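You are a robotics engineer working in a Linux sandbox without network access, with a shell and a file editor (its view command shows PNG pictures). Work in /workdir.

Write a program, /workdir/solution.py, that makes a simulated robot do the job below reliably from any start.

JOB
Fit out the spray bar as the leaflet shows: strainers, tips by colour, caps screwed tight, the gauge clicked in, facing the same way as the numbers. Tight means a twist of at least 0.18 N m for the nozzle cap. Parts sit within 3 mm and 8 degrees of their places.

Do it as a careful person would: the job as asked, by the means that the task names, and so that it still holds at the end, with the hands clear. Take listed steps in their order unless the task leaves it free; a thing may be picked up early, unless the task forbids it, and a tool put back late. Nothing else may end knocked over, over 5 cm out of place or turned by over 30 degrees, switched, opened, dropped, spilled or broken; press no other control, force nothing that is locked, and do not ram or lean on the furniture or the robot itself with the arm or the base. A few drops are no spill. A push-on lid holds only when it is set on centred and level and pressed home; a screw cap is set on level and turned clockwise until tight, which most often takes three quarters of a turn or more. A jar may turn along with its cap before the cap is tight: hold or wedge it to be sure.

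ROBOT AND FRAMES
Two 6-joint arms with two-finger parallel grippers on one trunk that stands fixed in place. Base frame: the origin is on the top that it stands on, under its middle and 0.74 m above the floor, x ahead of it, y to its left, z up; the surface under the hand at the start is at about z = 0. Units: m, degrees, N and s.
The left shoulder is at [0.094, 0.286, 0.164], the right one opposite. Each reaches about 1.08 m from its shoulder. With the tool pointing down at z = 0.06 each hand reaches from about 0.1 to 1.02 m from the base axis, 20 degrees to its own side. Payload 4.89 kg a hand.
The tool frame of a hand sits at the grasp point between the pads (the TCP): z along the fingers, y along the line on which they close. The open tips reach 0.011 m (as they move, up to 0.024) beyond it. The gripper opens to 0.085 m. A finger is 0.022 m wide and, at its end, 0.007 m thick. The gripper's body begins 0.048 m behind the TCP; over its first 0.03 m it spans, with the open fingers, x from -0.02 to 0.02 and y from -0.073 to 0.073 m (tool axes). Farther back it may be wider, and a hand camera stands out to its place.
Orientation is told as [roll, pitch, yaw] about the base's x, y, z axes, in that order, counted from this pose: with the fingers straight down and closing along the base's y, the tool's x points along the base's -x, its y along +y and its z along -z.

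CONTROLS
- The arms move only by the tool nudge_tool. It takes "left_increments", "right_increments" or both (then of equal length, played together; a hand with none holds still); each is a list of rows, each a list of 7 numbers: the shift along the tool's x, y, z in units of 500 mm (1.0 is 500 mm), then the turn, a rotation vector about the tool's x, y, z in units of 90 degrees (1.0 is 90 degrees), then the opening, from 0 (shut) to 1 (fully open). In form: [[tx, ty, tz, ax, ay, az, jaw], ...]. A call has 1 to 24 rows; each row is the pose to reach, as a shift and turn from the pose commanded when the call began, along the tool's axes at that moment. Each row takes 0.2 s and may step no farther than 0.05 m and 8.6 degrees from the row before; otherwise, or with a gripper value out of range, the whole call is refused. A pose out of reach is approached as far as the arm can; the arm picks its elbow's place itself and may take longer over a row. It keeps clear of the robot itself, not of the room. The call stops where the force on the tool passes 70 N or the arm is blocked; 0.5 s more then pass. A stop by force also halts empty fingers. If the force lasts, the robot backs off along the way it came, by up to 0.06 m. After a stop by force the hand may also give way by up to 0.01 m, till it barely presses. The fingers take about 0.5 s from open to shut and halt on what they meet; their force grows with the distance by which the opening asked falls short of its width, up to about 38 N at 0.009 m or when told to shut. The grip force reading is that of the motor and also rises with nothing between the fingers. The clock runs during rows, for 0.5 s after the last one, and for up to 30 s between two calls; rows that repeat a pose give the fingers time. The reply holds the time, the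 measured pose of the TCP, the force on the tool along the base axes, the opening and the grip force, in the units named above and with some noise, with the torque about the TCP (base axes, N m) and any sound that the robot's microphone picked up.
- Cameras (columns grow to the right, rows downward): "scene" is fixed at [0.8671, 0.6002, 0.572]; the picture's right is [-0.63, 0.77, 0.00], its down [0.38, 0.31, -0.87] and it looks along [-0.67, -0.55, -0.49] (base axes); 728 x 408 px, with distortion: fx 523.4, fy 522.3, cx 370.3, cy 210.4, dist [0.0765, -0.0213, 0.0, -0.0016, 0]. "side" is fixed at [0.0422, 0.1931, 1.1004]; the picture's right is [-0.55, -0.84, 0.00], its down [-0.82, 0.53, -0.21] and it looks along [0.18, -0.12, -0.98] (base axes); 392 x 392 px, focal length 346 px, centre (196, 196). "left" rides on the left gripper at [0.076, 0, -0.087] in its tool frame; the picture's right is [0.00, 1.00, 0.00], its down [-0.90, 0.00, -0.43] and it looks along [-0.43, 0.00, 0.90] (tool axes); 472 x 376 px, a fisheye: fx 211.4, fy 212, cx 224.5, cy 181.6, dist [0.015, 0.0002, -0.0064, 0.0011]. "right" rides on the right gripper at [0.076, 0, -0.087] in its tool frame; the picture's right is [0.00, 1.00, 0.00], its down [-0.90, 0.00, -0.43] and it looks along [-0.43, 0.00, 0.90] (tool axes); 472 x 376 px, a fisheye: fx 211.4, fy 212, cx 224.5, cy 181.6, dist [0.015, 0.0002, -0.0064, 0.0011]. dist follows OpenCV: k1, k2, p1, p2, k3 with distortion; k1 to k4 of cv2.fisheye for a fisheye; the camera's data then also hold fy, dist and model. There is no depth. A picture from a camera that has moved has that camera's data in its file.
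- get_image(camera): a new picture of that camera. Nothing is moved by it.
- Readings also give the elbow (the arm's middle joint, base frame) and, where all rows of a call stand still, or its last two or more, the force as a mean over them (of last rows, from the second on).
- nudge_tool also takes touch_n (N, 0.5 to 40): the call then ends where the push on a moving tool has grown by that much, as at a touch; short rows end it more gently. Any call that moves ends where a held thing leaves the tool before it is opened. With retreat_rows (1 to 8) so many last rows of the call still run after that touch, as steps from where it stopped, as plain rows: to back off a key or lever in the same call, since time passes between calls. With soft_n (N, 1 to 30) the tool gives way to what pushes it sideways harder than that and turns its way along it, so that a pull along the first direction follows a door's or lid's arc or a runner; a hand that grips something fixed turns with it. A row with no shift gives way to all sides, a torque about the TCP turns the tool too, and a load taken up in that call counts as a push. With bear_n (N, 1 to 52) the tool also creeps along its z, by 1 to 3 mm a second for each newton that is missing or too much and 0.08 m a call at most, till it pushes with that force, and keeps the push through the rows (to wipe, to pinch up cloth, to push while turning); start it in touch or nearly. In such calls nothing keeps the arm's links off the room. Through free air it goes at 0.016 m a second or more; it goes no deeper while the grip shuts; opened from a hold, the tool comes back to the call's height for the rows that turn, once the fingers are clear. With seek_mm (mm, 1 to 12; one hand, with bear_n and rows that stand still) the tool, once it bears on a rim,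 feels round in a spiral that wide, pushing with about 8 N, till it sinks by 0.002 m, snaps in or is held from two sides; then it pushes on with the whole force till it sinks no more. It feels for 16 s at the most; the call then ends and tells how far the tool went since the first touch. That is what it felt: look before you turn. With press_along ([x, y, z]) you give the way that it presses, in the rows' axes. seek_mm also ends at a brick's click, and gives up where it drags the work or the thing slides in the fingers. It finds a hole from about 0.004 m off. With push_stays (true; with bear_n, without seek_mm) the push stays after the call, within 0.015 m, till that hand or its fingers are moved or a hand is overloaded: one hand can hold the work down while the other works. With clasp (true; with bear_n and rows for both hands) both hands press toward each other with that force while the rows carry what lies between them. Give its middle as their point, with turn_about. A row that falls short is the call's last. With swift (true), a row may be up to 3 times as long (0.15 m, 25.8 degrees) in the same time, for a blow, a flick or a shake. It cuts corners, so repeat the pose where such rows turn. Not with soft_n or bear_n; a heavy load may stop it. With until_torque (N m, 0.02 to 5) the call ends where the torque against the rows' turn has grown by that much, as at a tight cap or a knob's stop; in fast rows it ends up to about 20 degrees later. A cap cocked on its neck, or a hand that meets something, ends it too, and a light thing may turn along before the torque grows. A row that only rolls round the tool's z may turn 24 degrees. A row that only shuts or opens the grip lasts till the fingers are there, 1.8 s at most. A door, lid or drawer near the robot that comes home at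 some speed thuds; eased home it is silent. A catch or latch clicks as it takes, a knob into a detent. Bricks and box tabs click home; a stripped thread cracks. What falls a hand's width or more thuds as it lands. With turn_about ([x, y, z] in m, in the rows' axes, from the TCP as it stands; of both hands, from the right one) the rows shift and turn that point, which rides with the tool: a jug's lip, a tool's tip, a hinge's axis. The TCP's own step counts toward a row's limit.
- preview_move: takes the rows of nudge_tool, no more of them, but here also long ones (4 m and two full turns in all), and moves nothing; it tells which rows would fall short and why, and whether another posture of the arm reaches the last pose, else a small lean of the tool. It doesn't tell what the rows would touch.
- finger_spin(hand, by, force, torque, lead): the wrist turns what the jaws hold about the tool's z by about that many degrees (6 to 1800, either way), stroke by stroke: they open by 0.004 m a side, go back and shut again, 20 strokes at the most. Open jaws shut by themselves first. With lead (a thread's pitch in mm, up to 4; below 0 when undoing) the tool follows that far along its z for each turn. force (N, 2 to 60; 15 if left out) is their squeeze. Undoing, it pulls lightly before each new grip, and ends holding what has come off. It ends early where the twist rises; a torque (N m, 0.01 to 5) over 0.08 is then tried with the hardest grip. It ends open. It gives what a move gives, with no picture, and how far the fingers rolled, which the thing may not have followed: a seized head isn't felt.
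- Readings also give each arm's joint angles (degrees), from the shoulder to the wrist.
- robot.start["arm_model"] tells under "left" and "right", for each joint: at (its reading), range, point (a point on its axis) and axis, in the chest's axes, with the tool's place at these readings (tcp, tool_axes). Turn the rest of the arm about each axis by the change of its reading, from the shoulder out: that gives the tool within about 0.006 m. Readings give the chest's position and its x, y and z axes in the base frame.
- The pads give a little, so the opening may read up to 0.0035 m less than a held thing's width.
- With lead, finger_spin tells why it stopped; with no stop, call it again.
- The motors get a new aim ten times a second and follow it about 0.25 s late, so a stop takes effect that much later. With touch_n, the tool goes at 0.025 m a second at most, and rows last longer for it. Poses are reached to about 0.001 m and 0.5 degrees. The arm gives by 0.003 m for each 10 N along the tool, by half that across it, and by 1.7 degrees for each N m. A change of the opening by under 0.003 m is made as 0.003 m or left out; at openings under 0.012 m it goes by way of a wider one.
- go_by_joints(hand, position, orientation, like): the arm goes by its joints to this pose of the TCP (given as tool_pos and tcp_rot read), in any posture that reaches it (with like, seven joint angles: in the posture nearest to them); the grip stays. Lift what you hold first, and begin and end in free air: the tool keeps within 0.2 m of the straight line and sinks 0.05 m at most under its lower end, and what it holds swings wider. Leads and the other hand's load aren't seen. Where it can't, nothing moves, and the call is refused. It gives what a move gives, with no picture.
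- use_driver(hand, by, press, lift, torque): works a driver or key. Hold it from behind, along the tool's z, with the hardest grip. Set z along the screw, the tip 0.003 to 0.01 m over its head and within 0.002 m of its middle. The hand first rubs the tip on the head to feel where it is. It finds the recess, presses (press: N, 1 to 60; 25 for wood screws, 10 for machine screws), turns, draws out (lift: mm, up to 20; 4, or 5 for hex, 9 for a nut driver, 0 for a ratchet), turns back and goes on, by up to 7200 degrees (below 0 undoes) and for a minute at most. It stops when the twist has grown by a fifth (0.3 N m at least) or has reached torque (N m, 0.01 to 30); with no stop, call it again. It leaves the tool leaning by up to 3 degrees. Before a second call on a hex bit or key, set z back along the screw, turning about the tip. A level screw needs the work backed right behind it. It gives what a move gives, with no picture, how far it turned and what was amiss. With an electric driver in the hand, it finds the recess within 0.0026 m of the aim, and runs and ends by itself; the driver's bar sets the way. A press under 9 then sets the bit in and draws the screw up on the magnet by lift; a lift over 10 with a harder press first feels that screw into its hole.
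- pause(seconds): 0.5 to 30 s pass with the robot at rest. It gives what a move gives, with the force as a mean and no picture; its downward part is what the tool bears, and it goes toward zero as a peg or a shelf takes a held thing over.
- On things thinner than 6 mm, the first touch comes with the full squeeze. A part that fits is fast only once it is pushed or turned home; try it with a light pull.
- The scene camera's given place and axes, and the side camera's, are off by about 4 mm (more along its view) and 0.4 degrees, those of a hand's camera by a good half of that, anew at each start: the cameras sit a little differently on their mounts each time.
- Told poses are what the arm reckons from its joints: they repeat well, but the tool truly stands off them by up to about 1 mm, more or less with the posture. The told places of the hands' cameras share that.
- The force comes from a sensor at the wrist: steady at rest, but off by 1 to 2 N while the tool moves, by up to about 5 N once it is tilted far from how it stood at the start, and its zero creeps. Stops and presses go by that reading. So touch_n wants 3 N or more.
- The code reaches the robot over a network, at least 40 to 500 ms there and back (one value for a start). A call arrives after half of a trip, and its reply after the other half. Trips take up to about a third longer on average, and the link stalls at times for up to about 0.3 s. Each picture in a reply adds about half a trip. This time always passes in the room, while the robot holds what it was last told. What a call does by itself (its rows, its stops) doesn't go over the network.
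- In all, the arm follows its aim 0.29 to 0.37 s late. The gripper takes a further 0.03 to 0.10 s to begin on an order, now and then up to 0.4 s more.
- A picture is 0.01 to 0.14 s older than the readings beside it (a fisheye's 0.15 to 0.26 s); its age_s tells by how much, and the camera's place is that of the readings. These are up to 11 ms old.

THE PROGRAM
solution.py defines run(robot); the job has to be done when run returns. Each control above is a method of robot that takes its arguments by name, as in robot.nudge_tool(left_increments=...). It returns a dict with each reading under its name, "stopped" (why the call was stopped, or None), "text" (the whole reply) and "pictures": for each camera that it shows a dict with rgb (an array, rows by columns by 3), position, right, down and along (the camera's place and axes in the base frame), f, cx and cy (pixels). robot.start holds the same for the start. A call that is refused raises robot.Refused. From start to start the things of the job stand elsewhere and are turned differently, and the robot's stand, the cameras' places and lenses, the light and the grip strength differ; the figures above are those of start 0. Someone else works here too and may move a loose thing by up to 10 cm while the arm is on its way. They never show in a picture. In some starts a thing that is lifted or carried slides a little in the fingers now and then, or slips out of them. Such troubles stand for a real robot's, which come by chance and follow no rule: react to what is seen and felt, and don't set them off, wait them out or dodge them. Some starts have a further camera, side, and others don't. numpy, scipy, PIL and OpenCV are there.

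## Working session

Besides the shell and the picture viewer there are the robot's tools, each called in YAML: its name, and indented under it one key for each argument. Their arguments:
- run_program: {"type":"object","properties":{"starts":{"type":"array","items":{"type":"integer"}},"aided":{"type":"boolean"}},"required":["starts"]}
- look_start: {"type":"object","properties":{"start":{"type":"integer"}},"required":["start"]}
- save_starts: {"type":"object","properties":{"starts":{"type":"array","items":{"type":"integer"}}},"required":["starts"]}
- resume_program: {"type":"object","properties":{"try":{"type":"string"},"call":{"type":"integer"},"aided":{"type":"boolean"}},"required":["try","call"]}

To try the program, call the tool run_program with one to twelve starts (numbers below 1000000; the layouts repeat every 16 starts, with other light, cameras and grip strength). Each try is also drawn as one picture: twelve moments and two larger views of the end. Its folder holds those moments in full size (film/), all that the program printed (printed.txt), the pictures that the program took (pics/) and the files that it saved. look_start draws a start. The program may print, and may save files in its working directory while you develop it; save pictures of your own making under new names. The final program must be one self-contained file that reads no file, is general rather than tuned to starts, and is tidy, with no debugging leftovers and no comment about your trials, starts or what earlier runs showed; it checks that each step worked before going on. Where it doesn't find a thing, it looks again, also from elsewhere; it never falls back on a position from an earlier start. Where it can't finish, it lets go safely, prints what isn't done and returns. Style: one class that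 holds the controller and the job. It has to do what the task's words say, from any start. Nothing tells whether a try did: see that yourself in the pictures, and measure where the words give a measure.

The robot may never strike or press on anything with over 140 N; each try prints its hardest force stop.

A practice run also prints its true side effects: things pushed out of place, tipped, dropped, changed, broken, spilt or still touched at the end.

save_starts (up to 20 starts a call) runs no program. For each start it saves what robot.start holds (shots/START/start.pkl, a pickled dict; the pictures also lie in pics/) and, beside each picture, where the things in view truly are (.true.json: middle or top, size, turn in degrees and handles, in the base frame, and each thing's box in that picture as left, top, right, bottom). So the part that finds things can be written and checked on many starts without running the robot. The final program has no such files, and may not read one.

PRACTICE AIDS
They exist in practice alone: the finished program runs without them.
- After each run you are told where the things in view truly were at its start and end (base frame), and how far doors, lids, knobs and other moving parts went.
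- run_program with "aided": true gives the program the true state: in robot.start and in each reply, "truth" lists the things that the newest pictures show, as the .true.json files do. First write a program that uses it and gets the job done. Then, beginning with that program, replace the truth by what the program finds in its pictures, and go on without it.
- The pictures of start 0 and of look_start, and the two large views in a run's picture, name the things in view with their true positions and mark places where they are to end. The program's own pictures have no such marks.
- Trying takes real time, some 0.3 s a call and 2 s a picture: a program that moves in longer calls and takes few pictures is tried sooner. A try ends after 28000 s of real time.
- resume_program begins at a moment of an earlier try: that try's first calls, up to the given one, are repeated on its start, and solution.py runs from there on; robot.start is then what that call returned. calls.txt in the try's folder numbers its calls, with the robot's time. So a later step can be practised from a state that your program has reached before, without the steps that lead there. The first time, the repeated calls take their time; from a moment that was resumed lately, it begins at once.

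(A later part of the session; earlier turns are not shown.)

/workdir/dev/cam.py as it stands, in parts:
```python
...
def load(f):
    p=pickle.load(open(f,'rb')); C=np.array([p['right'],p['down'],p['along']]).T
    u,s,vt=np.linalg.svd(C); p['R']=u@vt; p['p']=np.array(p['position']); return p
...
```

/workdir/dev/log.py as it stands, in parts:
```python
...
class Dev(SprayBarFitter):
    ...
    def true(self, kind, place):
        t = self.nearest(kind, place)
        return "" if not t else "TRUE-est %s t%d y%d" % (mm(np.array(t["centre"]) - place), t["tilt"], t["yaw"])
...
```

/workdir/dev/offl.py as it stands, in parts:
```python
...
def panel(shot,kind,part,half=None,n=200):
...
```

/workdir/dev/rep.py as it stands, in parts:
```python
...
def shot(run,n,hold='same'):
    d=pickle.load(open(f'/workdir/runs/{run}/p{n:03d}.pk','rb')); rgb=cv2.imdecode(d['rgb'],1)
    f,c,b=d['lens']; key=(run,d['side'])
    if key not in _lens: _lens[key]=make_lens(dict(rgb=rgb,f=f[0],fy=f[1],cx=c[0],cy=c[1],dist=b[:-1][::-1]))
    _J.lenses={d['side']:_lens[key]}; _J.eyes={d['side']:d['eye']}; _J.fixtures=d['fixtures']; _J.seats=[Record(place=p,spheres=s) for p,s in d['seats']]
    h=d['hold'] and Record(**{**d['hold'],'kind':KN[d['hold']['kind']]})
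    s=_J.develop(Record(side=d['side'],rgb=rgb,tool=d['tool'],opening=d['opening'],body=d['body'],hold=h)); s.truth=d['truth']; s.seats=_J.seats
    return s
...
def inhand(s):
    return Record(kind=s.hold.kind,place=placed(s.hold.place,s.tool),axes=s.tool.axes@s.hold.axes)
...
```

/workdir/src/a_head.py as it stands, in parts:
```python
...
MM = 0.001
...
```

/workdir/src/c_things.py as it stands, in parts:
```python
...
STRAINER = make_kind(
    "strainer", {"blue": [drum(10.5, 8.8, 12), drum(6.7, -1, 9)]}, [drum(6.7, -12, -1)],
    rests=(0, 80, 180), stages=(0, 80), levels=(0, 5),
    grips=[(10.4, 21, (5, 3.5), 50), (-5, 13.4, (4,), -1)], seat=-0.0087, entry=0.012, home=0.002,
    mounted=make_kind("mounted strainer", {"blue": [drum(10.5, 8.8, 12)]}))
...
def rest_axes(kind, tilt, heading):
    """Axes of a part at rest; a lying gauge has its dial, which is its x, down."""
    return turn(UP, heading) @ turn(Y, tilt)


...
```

```bash
cd /workdir && cat dev/log.py dev/rep.py dev/offl.py dev/build.sh dev/t9.py dev/t14.py dev/t15.py dev/t16.py dev/t17.py; ls runs | tail -30; ls
```

```text
# ======== development logging (not part of the final program)
import pickle, time, traceback, sys
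LOG = open("log.txt", "w")
STEPS = []; MISCHIEF = 0
def mm(v): return "(" + " ".join("%.1f" % x for x in np.asarray(v) * 1e3) + ")"
class Dev(SprayBarFitter):
    def __init__(self, robot):
        self.n = 0; self.truth = []; self.t0 = time.time(); self.calls = 0; self.brief = []
        outer = self
        class Spy:
            start = robot.start; Refused = robot.Refused
            def __getattr__(s, name):
                def f(**k):
                    r = getattr(robot, name)(**k); outer.calls += 1
                    if name == "get_image":
                        t = r.get("truth"); outer.truth = (t if isinstance(t, list) else t["things"]) if t else []
                    else:
                        if name == "finger_spin" and not getattr(outer, "told", 0): outer.told = 1; outer.log([k for k in r if not k.startswith(("left", "right"))])
                        extra = [l for l in r["text"].split("\n") if not l.startswith(("left_", "right_", "chest", "clock", "stopped", "left joints", "right joints")) and l.strip()]
                        h = k.get("hand") or ("left" if "left_increments" in k else "right")
                        if extra or r["stopped"]: outer.log("    >", (r["stopped"] or "").replace("the force on the tool changed by as much as was asked; the commanded pose now lies", "TOUCH").replace("the commanded pose is now the measured one", "")[:(40 if "changed by as" in (r["stopped"] or "") else 300)], "|".join(extra)[:200], "F", r[h + "_wrist_force"], "op", r[h + "_opening"])
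                    return r
                return f
        super().__init__(Spy())
        g = globals()
        if STEPS: self.steps = [self.steps[k] for k in STEPS]
        def wrap(name, after):
            f = ORIG[name]
            def w(*a, **k):
                r = f(*a, **k); after(r, *a, **k); return r
            g[name] = w
        wrap("locate", lambda p, shots, kind, spot, tilts: len(shots) == 2 and self.log("  locate", kind.name, mm(p.place), "t%.0f h%.0f m%.2f" % (angle(p.axes[:, 2], UP), np.degrees(np.arctan2(p.axes[1, 2], p.axes[0, 2])), p.match), self.true(kind, p.place)))
        wrap("find_held", self.after_held)
        wrap("find_rim", lambda r, shots, guess: self.log("  rim", mm(r[0]), "m%.2f" % r[1], "d", mm(r[0] - guess)))
        wrap("find_upright", lambda p, shots, kind, place, rise: self.log("  upright", kind.name, mm(p.place), "m%.2f" % p.match, "d", mm(p.place - place), self.true(kind, p.place) if kind is not SOCKET else ""))
        wrap("face_dial", lambda r, shots, g: self.log("  dial", g.axes[:, 0].round(2), g.sure))
    def log(self, *a):
        print("%5.0f c%d" % (self.readings["clock"], self.calls), *a, file=LOG, flush=True)
    def nearest(self, kind, place):
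        T = [t for t in self.truth if t["name"] in ("nozzle strainer", "spray tip", "nozzle cap", "pressure gauge") and t["name"][-3:] == kind.name[-3:]]
        return min(T, key=lambda t: norm(np.array(t["centre"]) - place), default=None)
    def true(self, kind, place):
        t = self.nearest(kind, place)
        return "" if not t else "TRUE-est %s t%d y%d" % (mm(np.array(t["centre"]) - place), t["tilt"], t["yaw"])
    def after_held(self, new, shots, old):
        tool = shots[-1].tool; p = placed(new.place, tool); t = self.nearest(new.kind, p)
        self.log("  held d", mm(new.place - old.place), "turn", rotation_vector(new.axes @ old.axes.T).round(1), "m%.2f" % new.match, "tilt %.1f" % angle(tool.axes @ new.axes[:, 2], UP),
                 "" if not t else "TRUE-old(tool) %s t%d y%d" % (mm((np.array(t["centre"]) - tool.place) @ tool.axes - old.place), t["tilt"], t["yaw"]))
    def photograph(self, hand):
        p = super().photograph(hand); self.n += 1; p.number = self.n
        hold = p.hold and {**vars(p.hold), "kind": p.hold.kind.name}
        pickle.dump(dict(vars(p), hold=hold, rgb=cv2.imencode(".png", p.rgb)[1], truth=self.truth, eye=self.eyes[hand], lens=(self.lenses[hand].focal, self.lenses[hand].centre, self.lenses[hand].bend),
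                         fixtures=self.fixtures, seats=[(s.place, s.spheres) for s in self.seats]), open("p%03d.pk" % self.n, "wb"))
        return p
    def inspect(self, hand, pose, target):
        r = super().inspect(hand, pose, target)
        self.log("  inspect p%d-%d" % (self.n - 1, self.n), [((s.tool.place - pose.place) @ pose.axes * 1e3).round().astype(int).tolist() for s in r]); return r
    def take_stock(self, photos):
        super().take_stock(photos)
        self.log("stock p%d" % self.n, "eyes", [mm(self.eyes[h] - CAMERA_EYE) for h in HANDS], "socket", mm(self.seats[4].place), " ".join("%s%s%.2f" % (p.kind.name[:3], (p.place[:2] * 1e3).astype(int).tolist(), p.match) for p in self.loose))
    def plan(self, part, seat, clutter, last=None):
        pl = super().plan(part, seat, clutter, last); h = pl.pick.hold
        self.log("  plan", pl.hand, "c%.1f(%.1f %.1f %.1f) lean%d w%.0f" % (pl.cost, pl.pick.cost, pl.put.cost, h.cost, h.lean, h.width * 1e3), "tilt %.0f>%.0f" % (angle(pl.pick.axes[:, 2], -UP), angle(pl.put.axes[:, 2], -UP)),
                 "" if pl.goal.seat else "STAGE %s t%.0f" % (mm(pl.goal.place), angle(pl.goal.axes[:, 2], UP))); return pl
    def close_on(self, hand, pick):
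        try: super().close_on(hand, pick)
        finally: self.log("  closed op %.1f" % (self.opening(hand) * 1e3), "off", mm(self.tool(hand).place - pick.place))
    def lower(self, hand, goal, *a, **k):
        r = super().lower(hand, goal, *a, **k); self.log("  lowered short %.1f" % (r * 1e3), "F", self.readings[hand + "_wrist_force"]); return r
    def feel_in(self, hand, *a):
        p = self.tool(hand).place; super().feel_in(hand, *a); self.log("  felt went", mm(self.tool(hand).place - p))
    def holds_fast(self, hand):
        r = super().holds_fast(hand); self.log("  fast", r); return r
    def mischief(self, goal):
        if not goal.seat or not MISCHIEF or getattr(goal, "teased", 0): return 0
        goal.teased = 1; a = np.random.uniform(0, 360); self.log("  mischief %.0f" % a); return direction(90, a) * MISCHIEF
    def attempt(self, kind, seat, number):
        self.log("==", kind.name, [s is seat for s in self.seats].index(True) + 1, "try", number, "real %.0f" % (time.time() - self.t0))
        return super().attempt(kind, seat, number)
    def setback(self, why):
        self.log("!! SETBACK", str(why)[:200]); self.brief.append(str(why)[:60])
ORIG = {n: globals()[n] for n in ("locate", "find_held", "find_rim", "find_upright", "face_dial")}
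def run(robot):
    job = Dev(robot)
    try: job.run()
    except Exception: job.log(traceback.format_exc()); print(traceback.format_exc()[-600:])
    job.log("END real %.0f" % (time.time() - job.t0), "left", len(job.steps)); print("left", len(job.steps), "setbacks", len(job.brief))
exec(open('/workdir/dev/offl.py').read())
import re
KN={k.name:k for k in KINDS}
_J=SprayBarFitter.__new__(SprayBarFitter); _lens={}
def shot(run,n,hold='same'):
    d=pickle.load(open(f'/workdir/runs/{run}/p{n:03d}.pk','rb')); rgb=cv2.imdecode(d['rgb'],1)
    f,c,b=d['lens']; key=(run,d['side'])
    if key not in _lens: _lens[key]=make_lens(dict(rgb=rgb,f=f[0],fy=f[1],cx=c[0],cy=c[1],dist=b[:-1][::-1]))
    _J.lenses={d['side']:_lens[key]}; _J.eyes={d['side']:d['eye']}; _J.fixtures=d['fixtures']; _J.seats=[Record(place=p,spheres=s) for p,s in d['seats']]
    h=d['hold'] and Record(**{**d['hold'],'kind':KN[d['hold']['kind']]})
    s=_J.develop(Record(side=d['side'],rgb=rgb,tool=d['tool'],opening=d['opening'],body=d['body'],hold=h)); s.truth=d['truth']; s.seats=_J.seats
    return s
def truth_of(s,kind,place):
    T=[t for t in s.truth if t['name'] in ("nozzle strainer","spray tip","nozzle cap","pressure gauge") and t['name'][-3:]==kind.name[-3:]]
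    return min(T,key=lambda t:norm(np.array(t['centre'])-place),default=None)
def inhand(s):
    return Record(kind=s.hold.kind,place=placed(s.hold.place,s.tool),axes=s.tool.axes@s.hold.axes)
def events(run,word):
    L=open(f'/workdir/runs/{run}/log.txt').read().split('\n'); out=[]; n=None
    for l in L:
        m=re.search(r'inspect p(\d+)-',l)
        if m: n=int(m[1])
        if word in l: out.append((n,l))
    return out
exec(open('/workdir/dev/load.py').read())
st=pickle.load(open('/workdir/shots/0/start.pkl','rb'))
ARMS={h:read_arm(st['arm_model'][h],np.array(st['chest position'])) for h in HANDS}
LENS=make_lens(st['pictures']['left'])
def tool_of(last,h): return Record(place=np.array(last[h+'_tool_pos']),axes=Rotation.from_euler('xyz',last[h+'_tcp_rot'],degrees=True).as_matrix()@DOWN)
def mk(p,h,off=np.zeros(3),solids=()):
    last=p['last']; tool=tool_of(last,h); op=last[h+'_opening']
    lens=make_lens(p)
    shot=Record(lens=lens,eye=placed(CAMERA_EYE+off,tool),axes=tool.axes@CAMERA_AXES,tool=tool,opening=op,rgb=p['rgb'])
    shot.sight=(lens.sight@shot.axes.T).astype(np.float32)
    hs=hand_spheres(op).copy(); hs[:,:3]=placed(hs[:,:3],tool)
    shot.hand=lens.outside|np.isfinite(np.min([solid_distance(shot,solid(placed(c,tool))) for c in gripper_pieces(op)],0))
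    sp=[POST+[0,0,0,0.02]]
    for k in HANDS:
        t=tool_of(last,k); g=arm_spheres(ARMS[k],inverse(ARMS[k],t.place,t.axes),hand_spheres(last[k+'_opening']))
        sp+=[x[0] for x in (g[1:] if k==h else g)]
    shot.depth=np.min([sphere_distance(shot,np.vstack(sp))]+[solid_distance(shot,s) for s in solids],0)
    g=shot.eye[:2]-shot.sight[...,:2]*(shot.eye[2]/np.minimum(shot.sight[...,2:],-1e-3))
    table=((g>TABLE_LOW)&(g<TABLE_HIGH)).all(-1)&~shot.hand&np.isinf(shot.depth)
    shot.layers=split_layers(p['rgb'],np.median(p['rgb'][table],0).astype(np.float32))
    return shot
def ld(f): return pickle.load(open(f,'rb'))
def draw(shot,pts,im=None,col=(0,255,255),sc=1):
    if im is None: im=cv2.resize(shot.rgb[:,:,::-1],None,fx=sc,fy=sc,interpolation=cv2.INTER_CUBIC)
    for u,v in project(shot,np.reshape(pts,(-1,3))): cv2.circle(im,(int(((u+.5)*sc-.5)*16),int(((v+.5)*sc-.5)*16)),10,col,-1,cv2.LINE_AA,4)
    return im

def scene_solids(lf,bar):
    return [solid(placed(LEAFLET*[1.1,1.05,1.05]-X*0.008,lf))]+[solid(placed(b,bar)) for b in BAR_BOXES]+[solid(placed(drum(12,50,76)+Y*y,bar)) for y in NECK_PLACES+(0,)]
def panel(shot,kind,part,half=None,n=200):
    c=project(shot,part.place); r=int((kind.reach+0.008)/norm(part.place-shot.eye)*212*1.15)+2
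    x0,y0=int(c[0])-r,int(c[1])-r; sc=n/(2*r)
    M=np.array([[sc,0,-(x0-.5)*sc-.5],[0,sc,-(y0-.5)*sc-.5]])
    im=cv2.warpAffine(shot.rgb[:,:,::-1].copy(),M,(n,n),flags=cv2.INTER_CUBIC)
    al=np.zeros(shot.rgb.shape,np.uint8)
    for i,pn in enumerate(kind.paints): al[...,1+i]=shot.layers[pn]*255
    al[...,0]=shot.hand*160+np.isfinite(shot.depth)*90
    al=cv2.warpAffine(al,M,(n,n),flags=cv2.INTER_LINEAR)
    for pn,pieces in kind.paints.items():
        for pc in pieces:
            uv=project(shot,placed(pc,part))@M[:,:2].T+M[:,2]; h=cv2.convexHull((uv*16).astype(np.int32))
            cv2.polylines(al,[h],True,(255,255,255),1,cv2.LINE_AA,4)
    return np.hstack([im,al])
OFF0={'left':np.array([-2.1,2.5,3.0])*MM,'right':np.array([-0.9,-1.2,3.9])*MM}
#!/bin/sh
cd /workdir; cat src/?_*.py > solution.py; [ "$1" = final ] || cat dev/log.py >> solution.py; python3 -m py_compile solution.py && wc -l solution.py
exec(open('/workdir/dev/rep.py').read())
def view_of(shots,hold):
    shot = shots[0]
    layers = {paint: np.min([other.layers[paint] for other in shots], 0) for paint in hold.kind.paints}
    return Record(lens=shot.lens, eye=(shot.eye - shot.tool.place) @ shot.tool.axes, axes=CAMERA_AXES, sight=shot.sight @ shot.tool.axes, hand=shot.fingers, fingers=shot.fingers, layers=layers, rgb=shot.rgb, depth=np.full(shot.depth.shape,np.inf))
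if __name__=='__main__':
  P=[]
  for run in sys.argv[2:]:
    for n,l in events(run,'held d'):
        ss=[shot(run,n),shot(run,n+1)]; h=ss[0].hold
        if h.kind.name[-3:] not in sys.argv[1]: continue
        t=truth_of(ss[1],h.kind,inhand(ss[1]).place); tool=ss[1].tool; T=(np.array(t['centre'])-tool.place)@tool.axes-h.place
        v=view_of(ss,h); patches=gather([v],h.kind,h.place,False,margin=0.008)
        firm,slid=[fit_pose(patches,h,np.diag([sh,0.0003,sh]),[Y*le],UP*h.height,swell=1.0) for sh,le in ((0.0003,1),(0.003,6))]
        print(run[9:],n,h.kind.name[-3:],h.lean,'firm %.0f slid %.0f'%(firm.misfit,slid.misfit),((slid.place-h.place)*1e3).round(1),rotation_vector(slid.axes@h.axes.T)[1].round(),'T',(T*1e3).round(1),t['tilt'])
        P.append(panel(v,h.kind,h,n=150))
  while len(P)%5: P.append(P[0]*0)
  cv2.imwrite('v/a.png',np.vstack([np.hstack(P[k:k+5]) for k in range(0,len(P),5)]))
exec(open('/workdir/dev/rep.py').read())
P=[]
for run in sys.argv[1:]:
    for n,l in events(run,'upright mounted cap')[-2:]:
        ss=[shot(run,n),shot(run,n+1)]; p=np.array(re.search(r'\((.*?)\)',l)[1].split(),float)*MM
        t=np.array(truth_of(ss[1],CAP,p)['centre']); T=Record(kind=CAP,place=t,axes=np.eye(3))
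        print(run[9:],n,l[l.index(' m0'):]); P+=[panel(s,CAP,T,n=200) for s in ss]
while len(P)%4: P.append(P[0]*0)
cv2.imwrite('v/a.png',np.vstack([np.hstack(P[k:k+4]) for k in range(0,len(P),4)]))
exec(open('/workdir/dev/rep.py').read())
def tpart(s,kind,p):
    t=truth_of(s,kind,p); tl=t['tilt'] if t['tilt']>3 else 0
    ax=turn(UP,t['yaw']-90)@turn(Y,tl)
    if kind is GAUGE and tl==0: ax=turn(UP,t['yaw']-90)
    return Record(kind=kind,place=np.array(t['centre'],float),axes=ax,tilt=tl)
def locs(run):
    for n,l in events(run,' locate '):
        m=re.search(r'locate (.*?) \((.*?)\).* m(\S+) TRUE-est \((.*?)\)',l)
        if m: yield n,KN[m[1]],np.array(m[2].split(),float)*MM,float(m[3]),np.array(m[4].split(),float)
if __name__=='__main__':
  P=[]
  for run in sys.argv[1:]:
    for n,kind,p,m,e in locs(run):
        if norm(e)<2.2 or m<0.7: continue
        ss=[shot(run,n),shot(run,n+1)]; T=tpart(ss[1],kind,p)
        print(run[9:],n,kind.name,ss[0].side,e,'base %.0f'%angle(ss[0].eye-p,ss[1].eye-p),'far %.0f'%(norm(ss[0].eye-p)*1e3)); P+=[panel(s,kind,T,n=200) for s in ss]
  while len(P)%4: P.append(P[0]*0)
  cv2.imwrite('v/a.png',np.vstack([np.hstack(P[k:k+4]) for k in range(0,len(P),4)]))
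exec(open('/workdir/dev/t15.py').read().split("if __name__")[0])
for run in sys.argv[1:]:
    E={}
    for n,kind,p,m,e in locs(run):
        if kind is GAUGE or m<0.85: continue
        s=shot(run,n+1); T=tpart(s,kind,p)
        if T.tilt or len(E.get(s.side,[]))>=5: continue
        ss=[shot(run,n),s]; T.place[2]=min([stand_height(kind,T.axes)+l for l in kind.levels],key=lambda z:abs(z-T.place[2]))
        f=fit_pose(gather(ss,kind,T.place,True,margin=0.006),T,np.eye(3)*0.01,swell=0.5)
        E.setdefault(s.side,[]).append((f.place-T.place)@s.axes*1e3)
    print(run[4:],' '.join('%s %s±%s'%(h,np.mean(v,0).round(1),np.std(v,0).round(1)) for h,v in E.items()))
exec(open('/workdir/dev/rep.py').read())
P=[]
for run in sys.argv[1:]:
    for n in (1,2,3,4):
        s=shot(run,n); o,m=camera_offset(s,s.tool,s.opening); print(run[4:],s.side,(o*1e3).round(1),round(m,2),end=' | ')
        if n<3:
            tip,half=fingertip(s.opening)-0.0011,s.opening/2
            pts=np.array([(x,y*sd,z) for sd in (1,-1) for x in (-0.0115,0.0105) for y in (half,half+0.007) for z in (tip,tip-0.03)])
            im=draw(s,placed(pts-o,s.tool),sc=3); P.append(im[520:900,250:1150])
    print()
cv2.imwrite('v/a.png',np.vstack([np.hstack(P[k:k+2]) for k in range(0,len(P),2)]))
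010_start15
010_start8
010_start9
011_start0
011_start1
011_start8
012_start10
012_start11
012_start12
012_start13
012_start14
012_start2
012_start3
012_start4
012_start5
012_start6
012_start7
012_start9
013_start17
013_start18
013_start19
013_start20
013_start22
013_start23
013_start25
013_start27
013_start28
013_start29
013_start30
013_start31
__pycache__
data
dev
pics
runs
shots
solution.py
src
start0
v
```

```bash
cd /workdir && cat runs/013_start17/log.txt | cut -c1-260 | sed -n '1,30p;95,150p'; for s in 17 18 19 20 22 23 25 27 28 29 30 31; do echo == $s; grep SETBACK runs/013_start$s/log.txt | cut -c1-120 | head -12; done
```

```text
   20 c12 stock p4 eyes ['(2.0 1.5 -4.3)', '(-0.6 2.1 -0.1)'] socket (298.4 -122.2 74.5) gau[487, -342]0.95 cap[215, -163]0.95 cap[189, -370]0.95 cap[257, -373]0.95 cap[281, -176]0.93 gre[344, 270]0.80 yel[348, 534]0.79 red[421, 349]0.88 red[396, 272]0.86 str[
   20 c12 == strainer 1 try 0 real 54
   20 c12   plan left c1.7(1.1 0.6 0.0) lean30 w21 tilt 30>30 
   35 c16   inspect p5-6 [[-10, -39, -59], [-10, 39, -58]]
   35 c16   locate strainer (254.5 320.6 17.0) t0 h0 m0.94 TRUE-est (0.5 0.4 -0.0) t0 y-90
   35 c16   plan left c1.7(1.1 0.6 0.0) lean30 w21 tilt 30>30 
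   43 c19   closed op 20.0 off (0.0 -0.3 0.5)
   50 c24   inspect p7-8 [[-10, 41, -60], [-10, -61, -59]]
   50 c24   held d (0.3 0.0 0.2) turn [ 0. -0.  0.] m0.86 tilt 0.2 TRUE-old(tool) (-0.5 0.0 -0.2) t0 y-75
   50 c24   rim (299.5 134.3 74.8) m0.51 d (-0.1 -0.4 0.3)
   53 c27     > stopped in row 13 (left hand): TOUCH on   F [-0.7, 1.1, 1.0] op 0.02
   56 c28     > stopped in row 2 (left hand): it sank and bears again, or is held from two sides;  the left tool went since the first touch: [0.0004, 0.0008, -0.0145] F [0.6, -0.5, 1.9] op 0.02
   60 c28   felt went (0.3 1.0 -14.8)
   60 c28   lowered short 3.9 F [0.6, -0.5, 1.9]
   67 c34   inspect p9-10 [[-11, 40, -58], [-9, -41, -59]]
   67 c34   upright mounted strainer (299.0 134.6 65.0) m0.95 d (-0.5 0.3 -0.8) TRUE-est (1.0 0.4 1.0) t0 y-76
   67 c34 == strainer 2 try 0 real 125
   67 c34   plan left c1.2(1.0 0.3 0.0) lean20 w21 tilt 20>20 
   73 c38   inspect p11-12 [[-12, 40, -59], [-11, -41, -59]]
   73 c38   locate strainer (190.7 201.5 12.0) t0 h0 m0.95 TRUE-est (0.3 -0.5 0.0) t0 y-171
   73 c38   plan left c1.2(1.0 0.3 0.0) lean20 w21 tilt 20>20 
   81 c41   closed op 20.4 off (0.7 -0.4 -0.1)
   88 c46   inspect p13-14 [[-13, 41, -59], [-11, -61, -59]]
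   88 c46   held d (0.4 -0.0 0.3) turn [0.  0.2 0. ] m0.90 tilt 0.1 TRUE-old(tool) (0.8 -0.5 0.4) t0 y-96
   88 c46   rim (299.6 69.3 74.5) m0.54 d (0.3 -0.5 0.0)
   92 c49     > stopped in row 14 (left hand): TOUCH on   F [-0.2, 1.6, -0.8] op 0.0204
   95 c50     > stopped in row 2 (left hand): it sank and bears again, or is held from two sides;  the left tool went since the first touch: [0.0008, 0.0013, -0.0006] F [-0.2, -0.4, 0.7] op 0.0204
  102 c50   felt went (0.6 1.0 -14.3)
  102 c50   lowered short 3.2 F [-0.2, -0.4, 0.7]
  109 c56   inspect p15-16 [[-11, 40, -59], [-12, -40, -60]]
  324 c162   inspect p43-44 [[-13, -40, -60], [-13, 40, -61]]
  324 c162   locate yellow tip (348.9 536.1 12.0) t0 h0 m0.95 TRUE-est (0.1 0.9 0.0) t0 y14
  324 c162   plan left c0.8(0.7 0.1 0.0) lean10 w13 tilt 10>10 
  332 c165   closed op 13.2 off (0.6 -0.8 -0.2)
  340 c170   inspect p45-46 [[-14, 40, -59], [-14, -41, -59]]
  340 c170   held d (-0.4 -0.0 -0.3) turn [ 0.  -0.4  0. ] m0.94 tilt 0.4 TRUE-old(tool) (0.1 -0.4 0.1) t1 y44
  340 c170   upright mounted strainer (300.3 69.7 65.2) m0.95 d (0.7 0.4 -0.6) TRUE-est (-0.3 0.3 0.8) t0 y-93
  343 c173     > stopped in row 16 (left hand): TOUCH on   F [0.1, 0.0, 0.6] op 0.0132
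  347 c173   lowered short 0.4 F [0.1, 0.0, 0.6]
  354 c179   inspect p47-48 [[-13, 40, -60], [-13, -40, -60]]
  354 c179   upright mounted tip (300.7 69.6 83.1) m0.92 d (0.4 -0.1 -0.7) TRUE-est (0.3 0.4 0.9) t0 y45
  354 c179 == green tip 3 try 0 real 626
  354 c179   plan left c0.6(0.5 0.1 0.0) lean10 w13 tilt 10>10 
  361 c183   inspect p49-50 [[-14, -40, -60], [-12, 40, -60]]
  361 c183   locate green tip (344.2 273.0 18.0) t0 h0 m0.92 TRUE-est (0.8 -0.0 0.0) t0 y-90
  361 c183   plan left c0.8(0.7 0.1 0.0) lean10 w13 tilt 10>10 
  369 c186   closed op 13.2 off (-0.1 -0.1 -0.3)
  379 c192   inspect p51-52 [[-13, -40, -60], [-13, 40, -60]]
  379 c192   held d (-0.4 -0.1 -0.2) turn [ 0.  -0.3  0. ] m0.95 tilt 0.1 TRUE-old(tool) (0.2 -0.4 -0.4) t0 y45
  379 c192   upright mounted strainer (300.2 5.0 66.0) m0.95 d (0.3 -1.0 0.2) TRUE-est (-0.2 -0.0 0.0) t0 y-133
  382 c195     > stopped in row 15 (left hand): TOUCH on   F [0.2, 0.1, 0.4] op 0.0132
  386 c195   lowered short 0.4 F [0.2, 0.1, 0.4]
  393 c201   inspect p53-54 [[-13, 40, -60], [-13, -40, -60]]
  393 c201   upright mounted tip (300.7 4.5 83.6) m0.93 d (0.5 -0.5 -0.2) TRUE-est (-0.7 0.5 0.4) t0 y45
  393 c201 == red tip 4 try 0 real 693
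  393 c201   plan left c0.2(0.1 0.1 0.0) lean10 w13 tilt 10>10 
  401 c205   inspect p55-56 [[-12, -40, -59], [-13, 40, -60]]
  401 c205   locate red tip (396.9 275.5 12.0) t0 h0 m0.96 TRUE-est (1.1 0.5 0.0) t0 y114
  401 c205   plan left c0.2(0.2 0.1 0.0) lean10 w13 tilt 10>10 
  409 c208   closed op 13.2 off (0.1 0.0 0.7)
  416 c213   inspect p57-58 [[-13, 40, -60], [-13, -40, -60]]
  416 c213   held d (-0.4 0.1 -0.2) turn [ 0.  -0.2  0. ] m0.92 tilt 0.4 TRUE-old(tool) (-0.4 -0.2 0.4) t0 y144
  416 c213   upright mounted strainer (299.8 -60.3 65.4) m0.94 d (0.3 -1.2 -0.4) TRUE-est (0.2 0.3 0.6) t0 y-14
  419 c216     > stopped in row 15 (left hand): TOUCH on   F [0.6, -0.2, 1.2] op 0.0132
  423 c216   lowered short 0.9 F [0.6, -0.2, 1.2]
  430 c222   inspect p59-60 [[-14, 40, -60], [-13, -40, -59]]
  430 c222   upright mounted tip (300.0 -60.7 82.5) m0.97 d (0.2 -0.4 -1.3) TRUE-est (0.0 0.7 1.5) t0 y143
  430 c222 == cap 1 try 0 real 752
  430 c222   plan right c2.4(1.1 0.3 1.1) lean20 w33 tilt 20>20 
  442 c227   inspect p61-62 [[-11, -40, -59], [-12, 41, -60]]
  442 c227   locate cap (216.6 -163.0 17.6) t0 h0 m0.97 TRUE-est (-0.6 -0.0 0.4) t0 y6
  442 c227   plan right c3.1(1.9 0.1 1.1) lean10 w33 tilt 10>10 
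  450 c230   closed op 34.0 off (0.5 -0.1 0.1)
  458 c235   inspect p63-64 [[-13, -59, -60], [-13, 40, -60]]
  458 c235   held d (-0.2 0.0 -0.1) turn [ 0.  -0.3  0. ] m0.93 tilt 0.4 TRUE-old(tool) (0.9 -0.4 0.7) t0 y-10
  458 c235   upright mounted tip (299.9 135.8 84.1) m0.97 d (0.4 1.4 0.3) TRUE-est (0.1 0.2 -0.1) t0 y-64
  466 c239     > stopped in row 7 (right hand): TOUCH on   F [0.6, 0.1, 0.2] op 0.034
  468 c240     > stopped in row 2 (right hand): it sank and bears again, or is held from two sides;  the right tool went since the first touch: [0.0002, 0.0003, -0.0003] F [-0.3, -0.9, 1.2] op 0.034
  474 c240   felt went (1.0 1.2 -4.5)
  474 c240   lowered short 0.0 F [-0.3, -0.9, 1.2]
  481 c246   inspect p65-66 [[-14, 40, -60], [-16, -40, -60]]
  481 c246   upright mounted cap (299.8 134.9 81.5) m0.86 d (0.2 0.1 2.5) TRUE-est (0.2 0.1 -2.5) t0 y-8
  488 c249   closed op 34.0 off (0.3 0.2 0.6)
  488 c250 ['stopped', 'text', 'clock', 'chest position', 'chest axes', 'fingers rolled', 'strokes', 'truth', 'pictures']
  488 c250     >  fingers rolled: 720.0|strokes: 6 F [-0.8, 0.0, -0.2] op 0.0508
  540 c251     > the twist at the wrist rose to the torque asked for fingers rolled: 364.0|strokes: 5 F [0.3, -0.4, -0.6] op 0.0504
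== 17
  206 c107 !! SETBACK the fingers missed the red tip
== 18
  191 c96 !! SETBACK the strainer can't be put in place as it is held
  194 c97 !! SETBACK there is nowhere to set the strainer down
  198 c98 !! SETBACK there is nowhere to set the strainer down
  201 c99 !! SETBACK there is nowhere to set the strainer down
  204 c100 !! SETBACK there is nowhere to set the strainer down
  207 c101 !! SETBACK there is nowhere to set the strainer down
  210 c102 !! SETBACK there is nowhere to set the strainer down
  213 c103 !! SETBACK there is nowhere to set the strainer down
  216 c104 !! SETBACK there is nowhere to set the strainer down
  219 c105 !! SETBACK there is nowhere to set the strainer down
== 19
== 20
  590 c267 !! SETBACK the cap isn't seated
  620 c281 !! SETBACK the place on the bar doesn't look as it should
  672 c305 !! SETBACK the place on the bar doesn't look as it should
  716 c328 !! SETBACK the place on the bar doesn't look as it should
  754 c350 !! SETBACK the place on the bar doesn't look as it should
  796 c373 !! SETBACK the place on the bar doesn't look as it should
  840 c396 !! SETBACK the place on the bar doesn't look as it should
  886 c420 !! SETBACK the place on the bar doesn't look as it should
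  924 c442 !! SETBACK the place on the bar doesn't look as it should
  964 c464 !! SETBACK the place on the bar doesn't look as it should
== 22
  171 c84 !! SETBACK the fingers missed the strainer
  612 c259 !! SETBACK the cap isn't seated
  640 c272 !! SETBACK the place on the bar doesn't look as it should
  684 c295 !! SETBACK the place on the bar doesn't look as it should
  724 c317 !! SETBACK the place on the bar doesn't look as it should
  769 c340 !! SETBACK the place on the bar doesn't look as it should
  817 c364 !! SETBACK the place on the bar doesn't look as it should
  864 c388 !! SETBACK the place on the bar doesn't look as it should
  906 c410 !! SETBACK the place on the bar doesn't look as it should
  946 c432 !! SETBACK the place on the bar doesn't look as it should
  990 c450 !! SETBACK the left hand finds no clear way
== 23
  305 c158 !! SETBACK the fingers met something on their way to the green tip
  325 c168 !! SETBACK the fingers missed the green tip
  372 c188 !! SETBACK the fingers missed the green tip
  401 c203 !! SETBACK the green tip slipped out of the fingers
  518 c268 !! SETBACK the red tip can't be put in place as it is held
  678 c347 !! SETBACK the cap isn't seated
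  727 c364 !! SETBACK the cap doesn't go in
  790 c390 !! SETBACK the cap doesn't go in
  832 c413 !! SETBACK the place on the bar doesn't look as it should
  904 c441 !! SETBACK the cap doesn't go in
  953 c465 !! SETBACK the place on the bar doesn't look as it should
  998 c488 !! SETBACK the place on the bar doesn't look as it should
== 25
== 27
  378 c180 !! SETBACK the fingers missed the green tip
  405 c194 !! SETBACK the fingers missed the green tip
== 28
   53 c21 !! SETBACK the strainer slipped out of the fingers
  336 c149 !! SETBACK the yellow tip slipped out of the fingers
  751 c297 !! SETBACK the cap isn't seated
  780 c310 !! SETBACK the place on the bar doesn't look as it should
  855 c337 !! SETBACK the cap doesn't go in
  903 c360 !! SETBACK the place on the bar doesn't look as it should
  948 c382 !! SETBACK the place on the bar doesn't look as it should
 1025 c409 !! SETBACK the cap doesn't go in
 1117 c439 !! SETBACK the cap doesn't go in
 1167 c462 !! SETBACK the place on the bar doesn't look as it should
 1211 c484 !! SETBACK the place on the bar doesn't look as it should
 1258 c506 !! SETBACK the place on the bar doesn't look as it should
== 29
== 30
== 31
   44 c19 !! SETBACK the fingers missed the strainer
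  840 c311 !! SETBACK the cap isn't seated
  854 c320 !! SETBACK no grip reaches the cap
  854 c320 !! SETBACK no grip reaches the cap
  854 c320 !! SETBACK no grip reaches the cap
  854 c320 !! SETBACK no grip reaches the cap
  854 c320 !! SETBACK no grip reaches the cap
  854 c320 !! SETBACK no grip reaches the cap
  854 c320 !! SETBACK no grip reaches the cap
  854 c320 !! SETBACK no grip reaches the cap
  854 c320 !! SETBACK no grip reaches the cap
```

```bash
cd /workdir && sed -n '28,75p' runs/013_start18/log.txt | cut -c1-220; echo; grep -h "locate" runs/013_*/log.txt | awk '{print $4, ($4=="cap"||$4=="strainer"||$4=="gauge")? $8 : $9}' | sort | uniq -c | sort -k2,2 -k1,1nr | head -60
```

```text
  114 c56 == strainer 3 try 0 real 201
  114 c56   plan left c2.4(1.8 0.6 0.0) lean-30 w21 tilt 30>30 
  124 c61   inspect p17-18 [[-20, -41, -59], [-20, 40, -59]]
  124 c61   locate strainer (96.7 239.5 17.1) t0 h0 m0.96 TRUE-est (0.3 -0.5 -0.1) t0 y-56
  124 c61   plan left c2.4(1.8 0.6 0.0) lean-30 w21 tilt 30>30 
  132 c64   closed op 20.1 off (0.2 -0.6 0.1)
  142 c70   inspect p19-20 [[-20, 41, -59], [-20, -40, -59]]
  142 c70   held d (-0.3 -0.1 -0.1) turn [ 0.  -0.3  0. ] m0.91 tilt 0.6 TRUE-old(tool) (-0.1 -0.4 0.4) t0 y-177
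  142 c70   rim (250.0 -94.7 74.3) m0.67 d (-0.4 0.0 -0.2)
  146 c73     > stopped in row 24 (left hand): TOUCH on   F [-1.5, 0.8, -0.3] op 0.0201
  152 c73   lowered short 5.0 F [-1.5, 0.8, -0.3]
  159 c79   inspect p21-22 [[-19, 40, -58], [-20, -40, -59]]
  159 c79   upright mounted strainer (250.3 -94.9 65.8) m0.95 d (0.3 -0.1 -0.0) TRUE-est (-0.3 -0.1 0.2) t0 y-179
  159 c79 == strainer 4 try 0 real 285
  159 c79   plan left c0.5(0.3 0.1 0.0) lean0 w21 tilt 0>0 
  165 c83   inspect p23-24 [[-15, -40, -86], [-15, 40, -60]]
  165 c83   locate strainer (200.5 65.8 8.8) t80 h-46 m0.93 TRUE-est (-0.5 0.2 -0.8) t80 y-168
  165 c83   plan left c5.4(5.1 0.3 0.0) lean-80 w13 tilt 0>0 STAGE (380.0 -110.0 8.8) t80
  171 c87   inspect p25-26 [[-15, 40, -85], [-15, -39, -60]]
  171 c87   locate strainer (200.8 65.6 8.8) t80 h-46 m0.91 TRUE-est (-0.8 0.4 -0.8) t80 y-168
  171 c87   plan left c4.0(3.7 0.3 0.0) lean-80 w13 tilt 0>0 STAGE (380.0 -110.0 8.8) t80
  179 c90   closed op 13.3 off (0.4 -0.2 0.1)
  191 c96   inspect p27-28 [[-15, 40, -60], [-16, -40, -60]]
  191 c96   held d (4.6 0.1 -6.8) turn [  0.  -19.6   0. ] m0.85 tilt 60.2 TRUE-old(tool) (0.6 0.4 0.7) t80 y-33
  191 c96 !! SETBACK the strainer can't be put in place as it is held
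  194 c97 !! SETBACK there is nowhere to set the strainer down
  198 c98 !! SETBACK there is nowhere to set the strainer down
  201 c99 !! SETBACK there is nowhere to set the strainer down
  204 c100 !! SETBACK there is nowhere to set the strainer down
  207 c101 !! SETBACK there is nowhere to set the strainer down
  210 c102 !! SETBACK there is nowhere to set the strainer down
  213 c103 !! SETBACK there is nowhere to set the strainer down
  216 c104 !! SETBACK there is nowhere to set the strainer down
  219 c105 !! SETBACK there is nowhere to set the strainer down
  224 c106 END real 447 left 10

     67 cap t0
      2 cap t90
      1 cap t1
      1 cap t2
      5 gauge t90
      1 gauge t0
     10 green t0
      7 green t108
      7 green t41
     22 red t0
      7 red t108
      2 red t41
     50 strainer t0
      6 strainer t80
      1 strainer t75
      9 yellow t0
      4 yellow t41
      1 yellow t108
```

```bash
cd /workdir && python3 - <<'E'
import json,glob
for s in range(16):
    f=glob.glob(f'shots/{s}/pics/*scene.true.json')+glob.glob(f'shots/{s}/*scene.true.json')
    T={}
    for g in glob.glob(f'shots/{s}/**/*.true.json',recursive=True):
        d=json.load(open(g)); d=d if isinstance(d,list) else d['things']
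        for t in d:
            if 'centre' in t: T[(t['name'],tuple(t['centre']))]=t
    print(s,[(t['name'][-5:],t['tilt'],round(t['centre'][2]*1e3)) for t in T.values() if t['name'] in ("nozzle strainer","spray tip","nozzle cap","pressure gauge") and (t['tilt']>3)])
print(set(k[0] for k in T))
E
```

```text
0 [('y tip', 108, 9), ('gauge', 90, 11)]
1 [('gauge', 90, 11)]
2 [('ainer', 80, 8), ('gauge', 90, 11)]
3 [('y tip', 41, 11)]
4 [('ainer', 80, 8), ('gauge', 90, 11)]
5 [('gauge', 90, 11)]
6 [('gauge', 90, 11)]
7 [('y tip', 108, 9), ('y tip', 108, 9), ('gauge', 90, 11)]
8 [('gauge', 90, 11)]
9 [('gauge', 90, 11)]
10 [('gauge', 90, 11)]
11 [('y tip', 108, 9), ('ainer', 80, 8), ('gauge', 90, 11)]
12 [('gauge', 90, 11)]
13 [('gauge', 90, 11)]
14 [('y tip', 41, 11), ('gauge', 90, 11)]
15 [('gauge', 90, 11)]
{'black tip block', 'nozzle cap', 'leaflet', 'spray tip', 'nozzle strainer', 'pressure gauge'}
```

```bash
cd /workdir && cat > dev/t18.py <<'E'
exec(open('/workdir/dev/t9.py').read().split("if __name__")[0])
P=[]
run='013_start18'
ss=[shot(run,27),shot(run,28)]; h=ss[0].hold
P+=[panel(s,h.kind,inhand(s),n=300) for s in ss]
for n in (23,24,25,26):
    s=shot(run,n); ax=rest_axes(STRAINER,80,-46)
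    P.append(panel(s,STRAINER,Record(kind=STRAINER,place=np.array([200.5,65.8,8.8])*MM,axes=ax),n=300))
cv2.imwrite('v/a.png',np.vstack([np.hstack(P[k:k+2]) for k in range(0,len(P),2)]))
E
OMP_NUM_THREADS=1 python3 dev/t18.py
```

```text
(no output)
```

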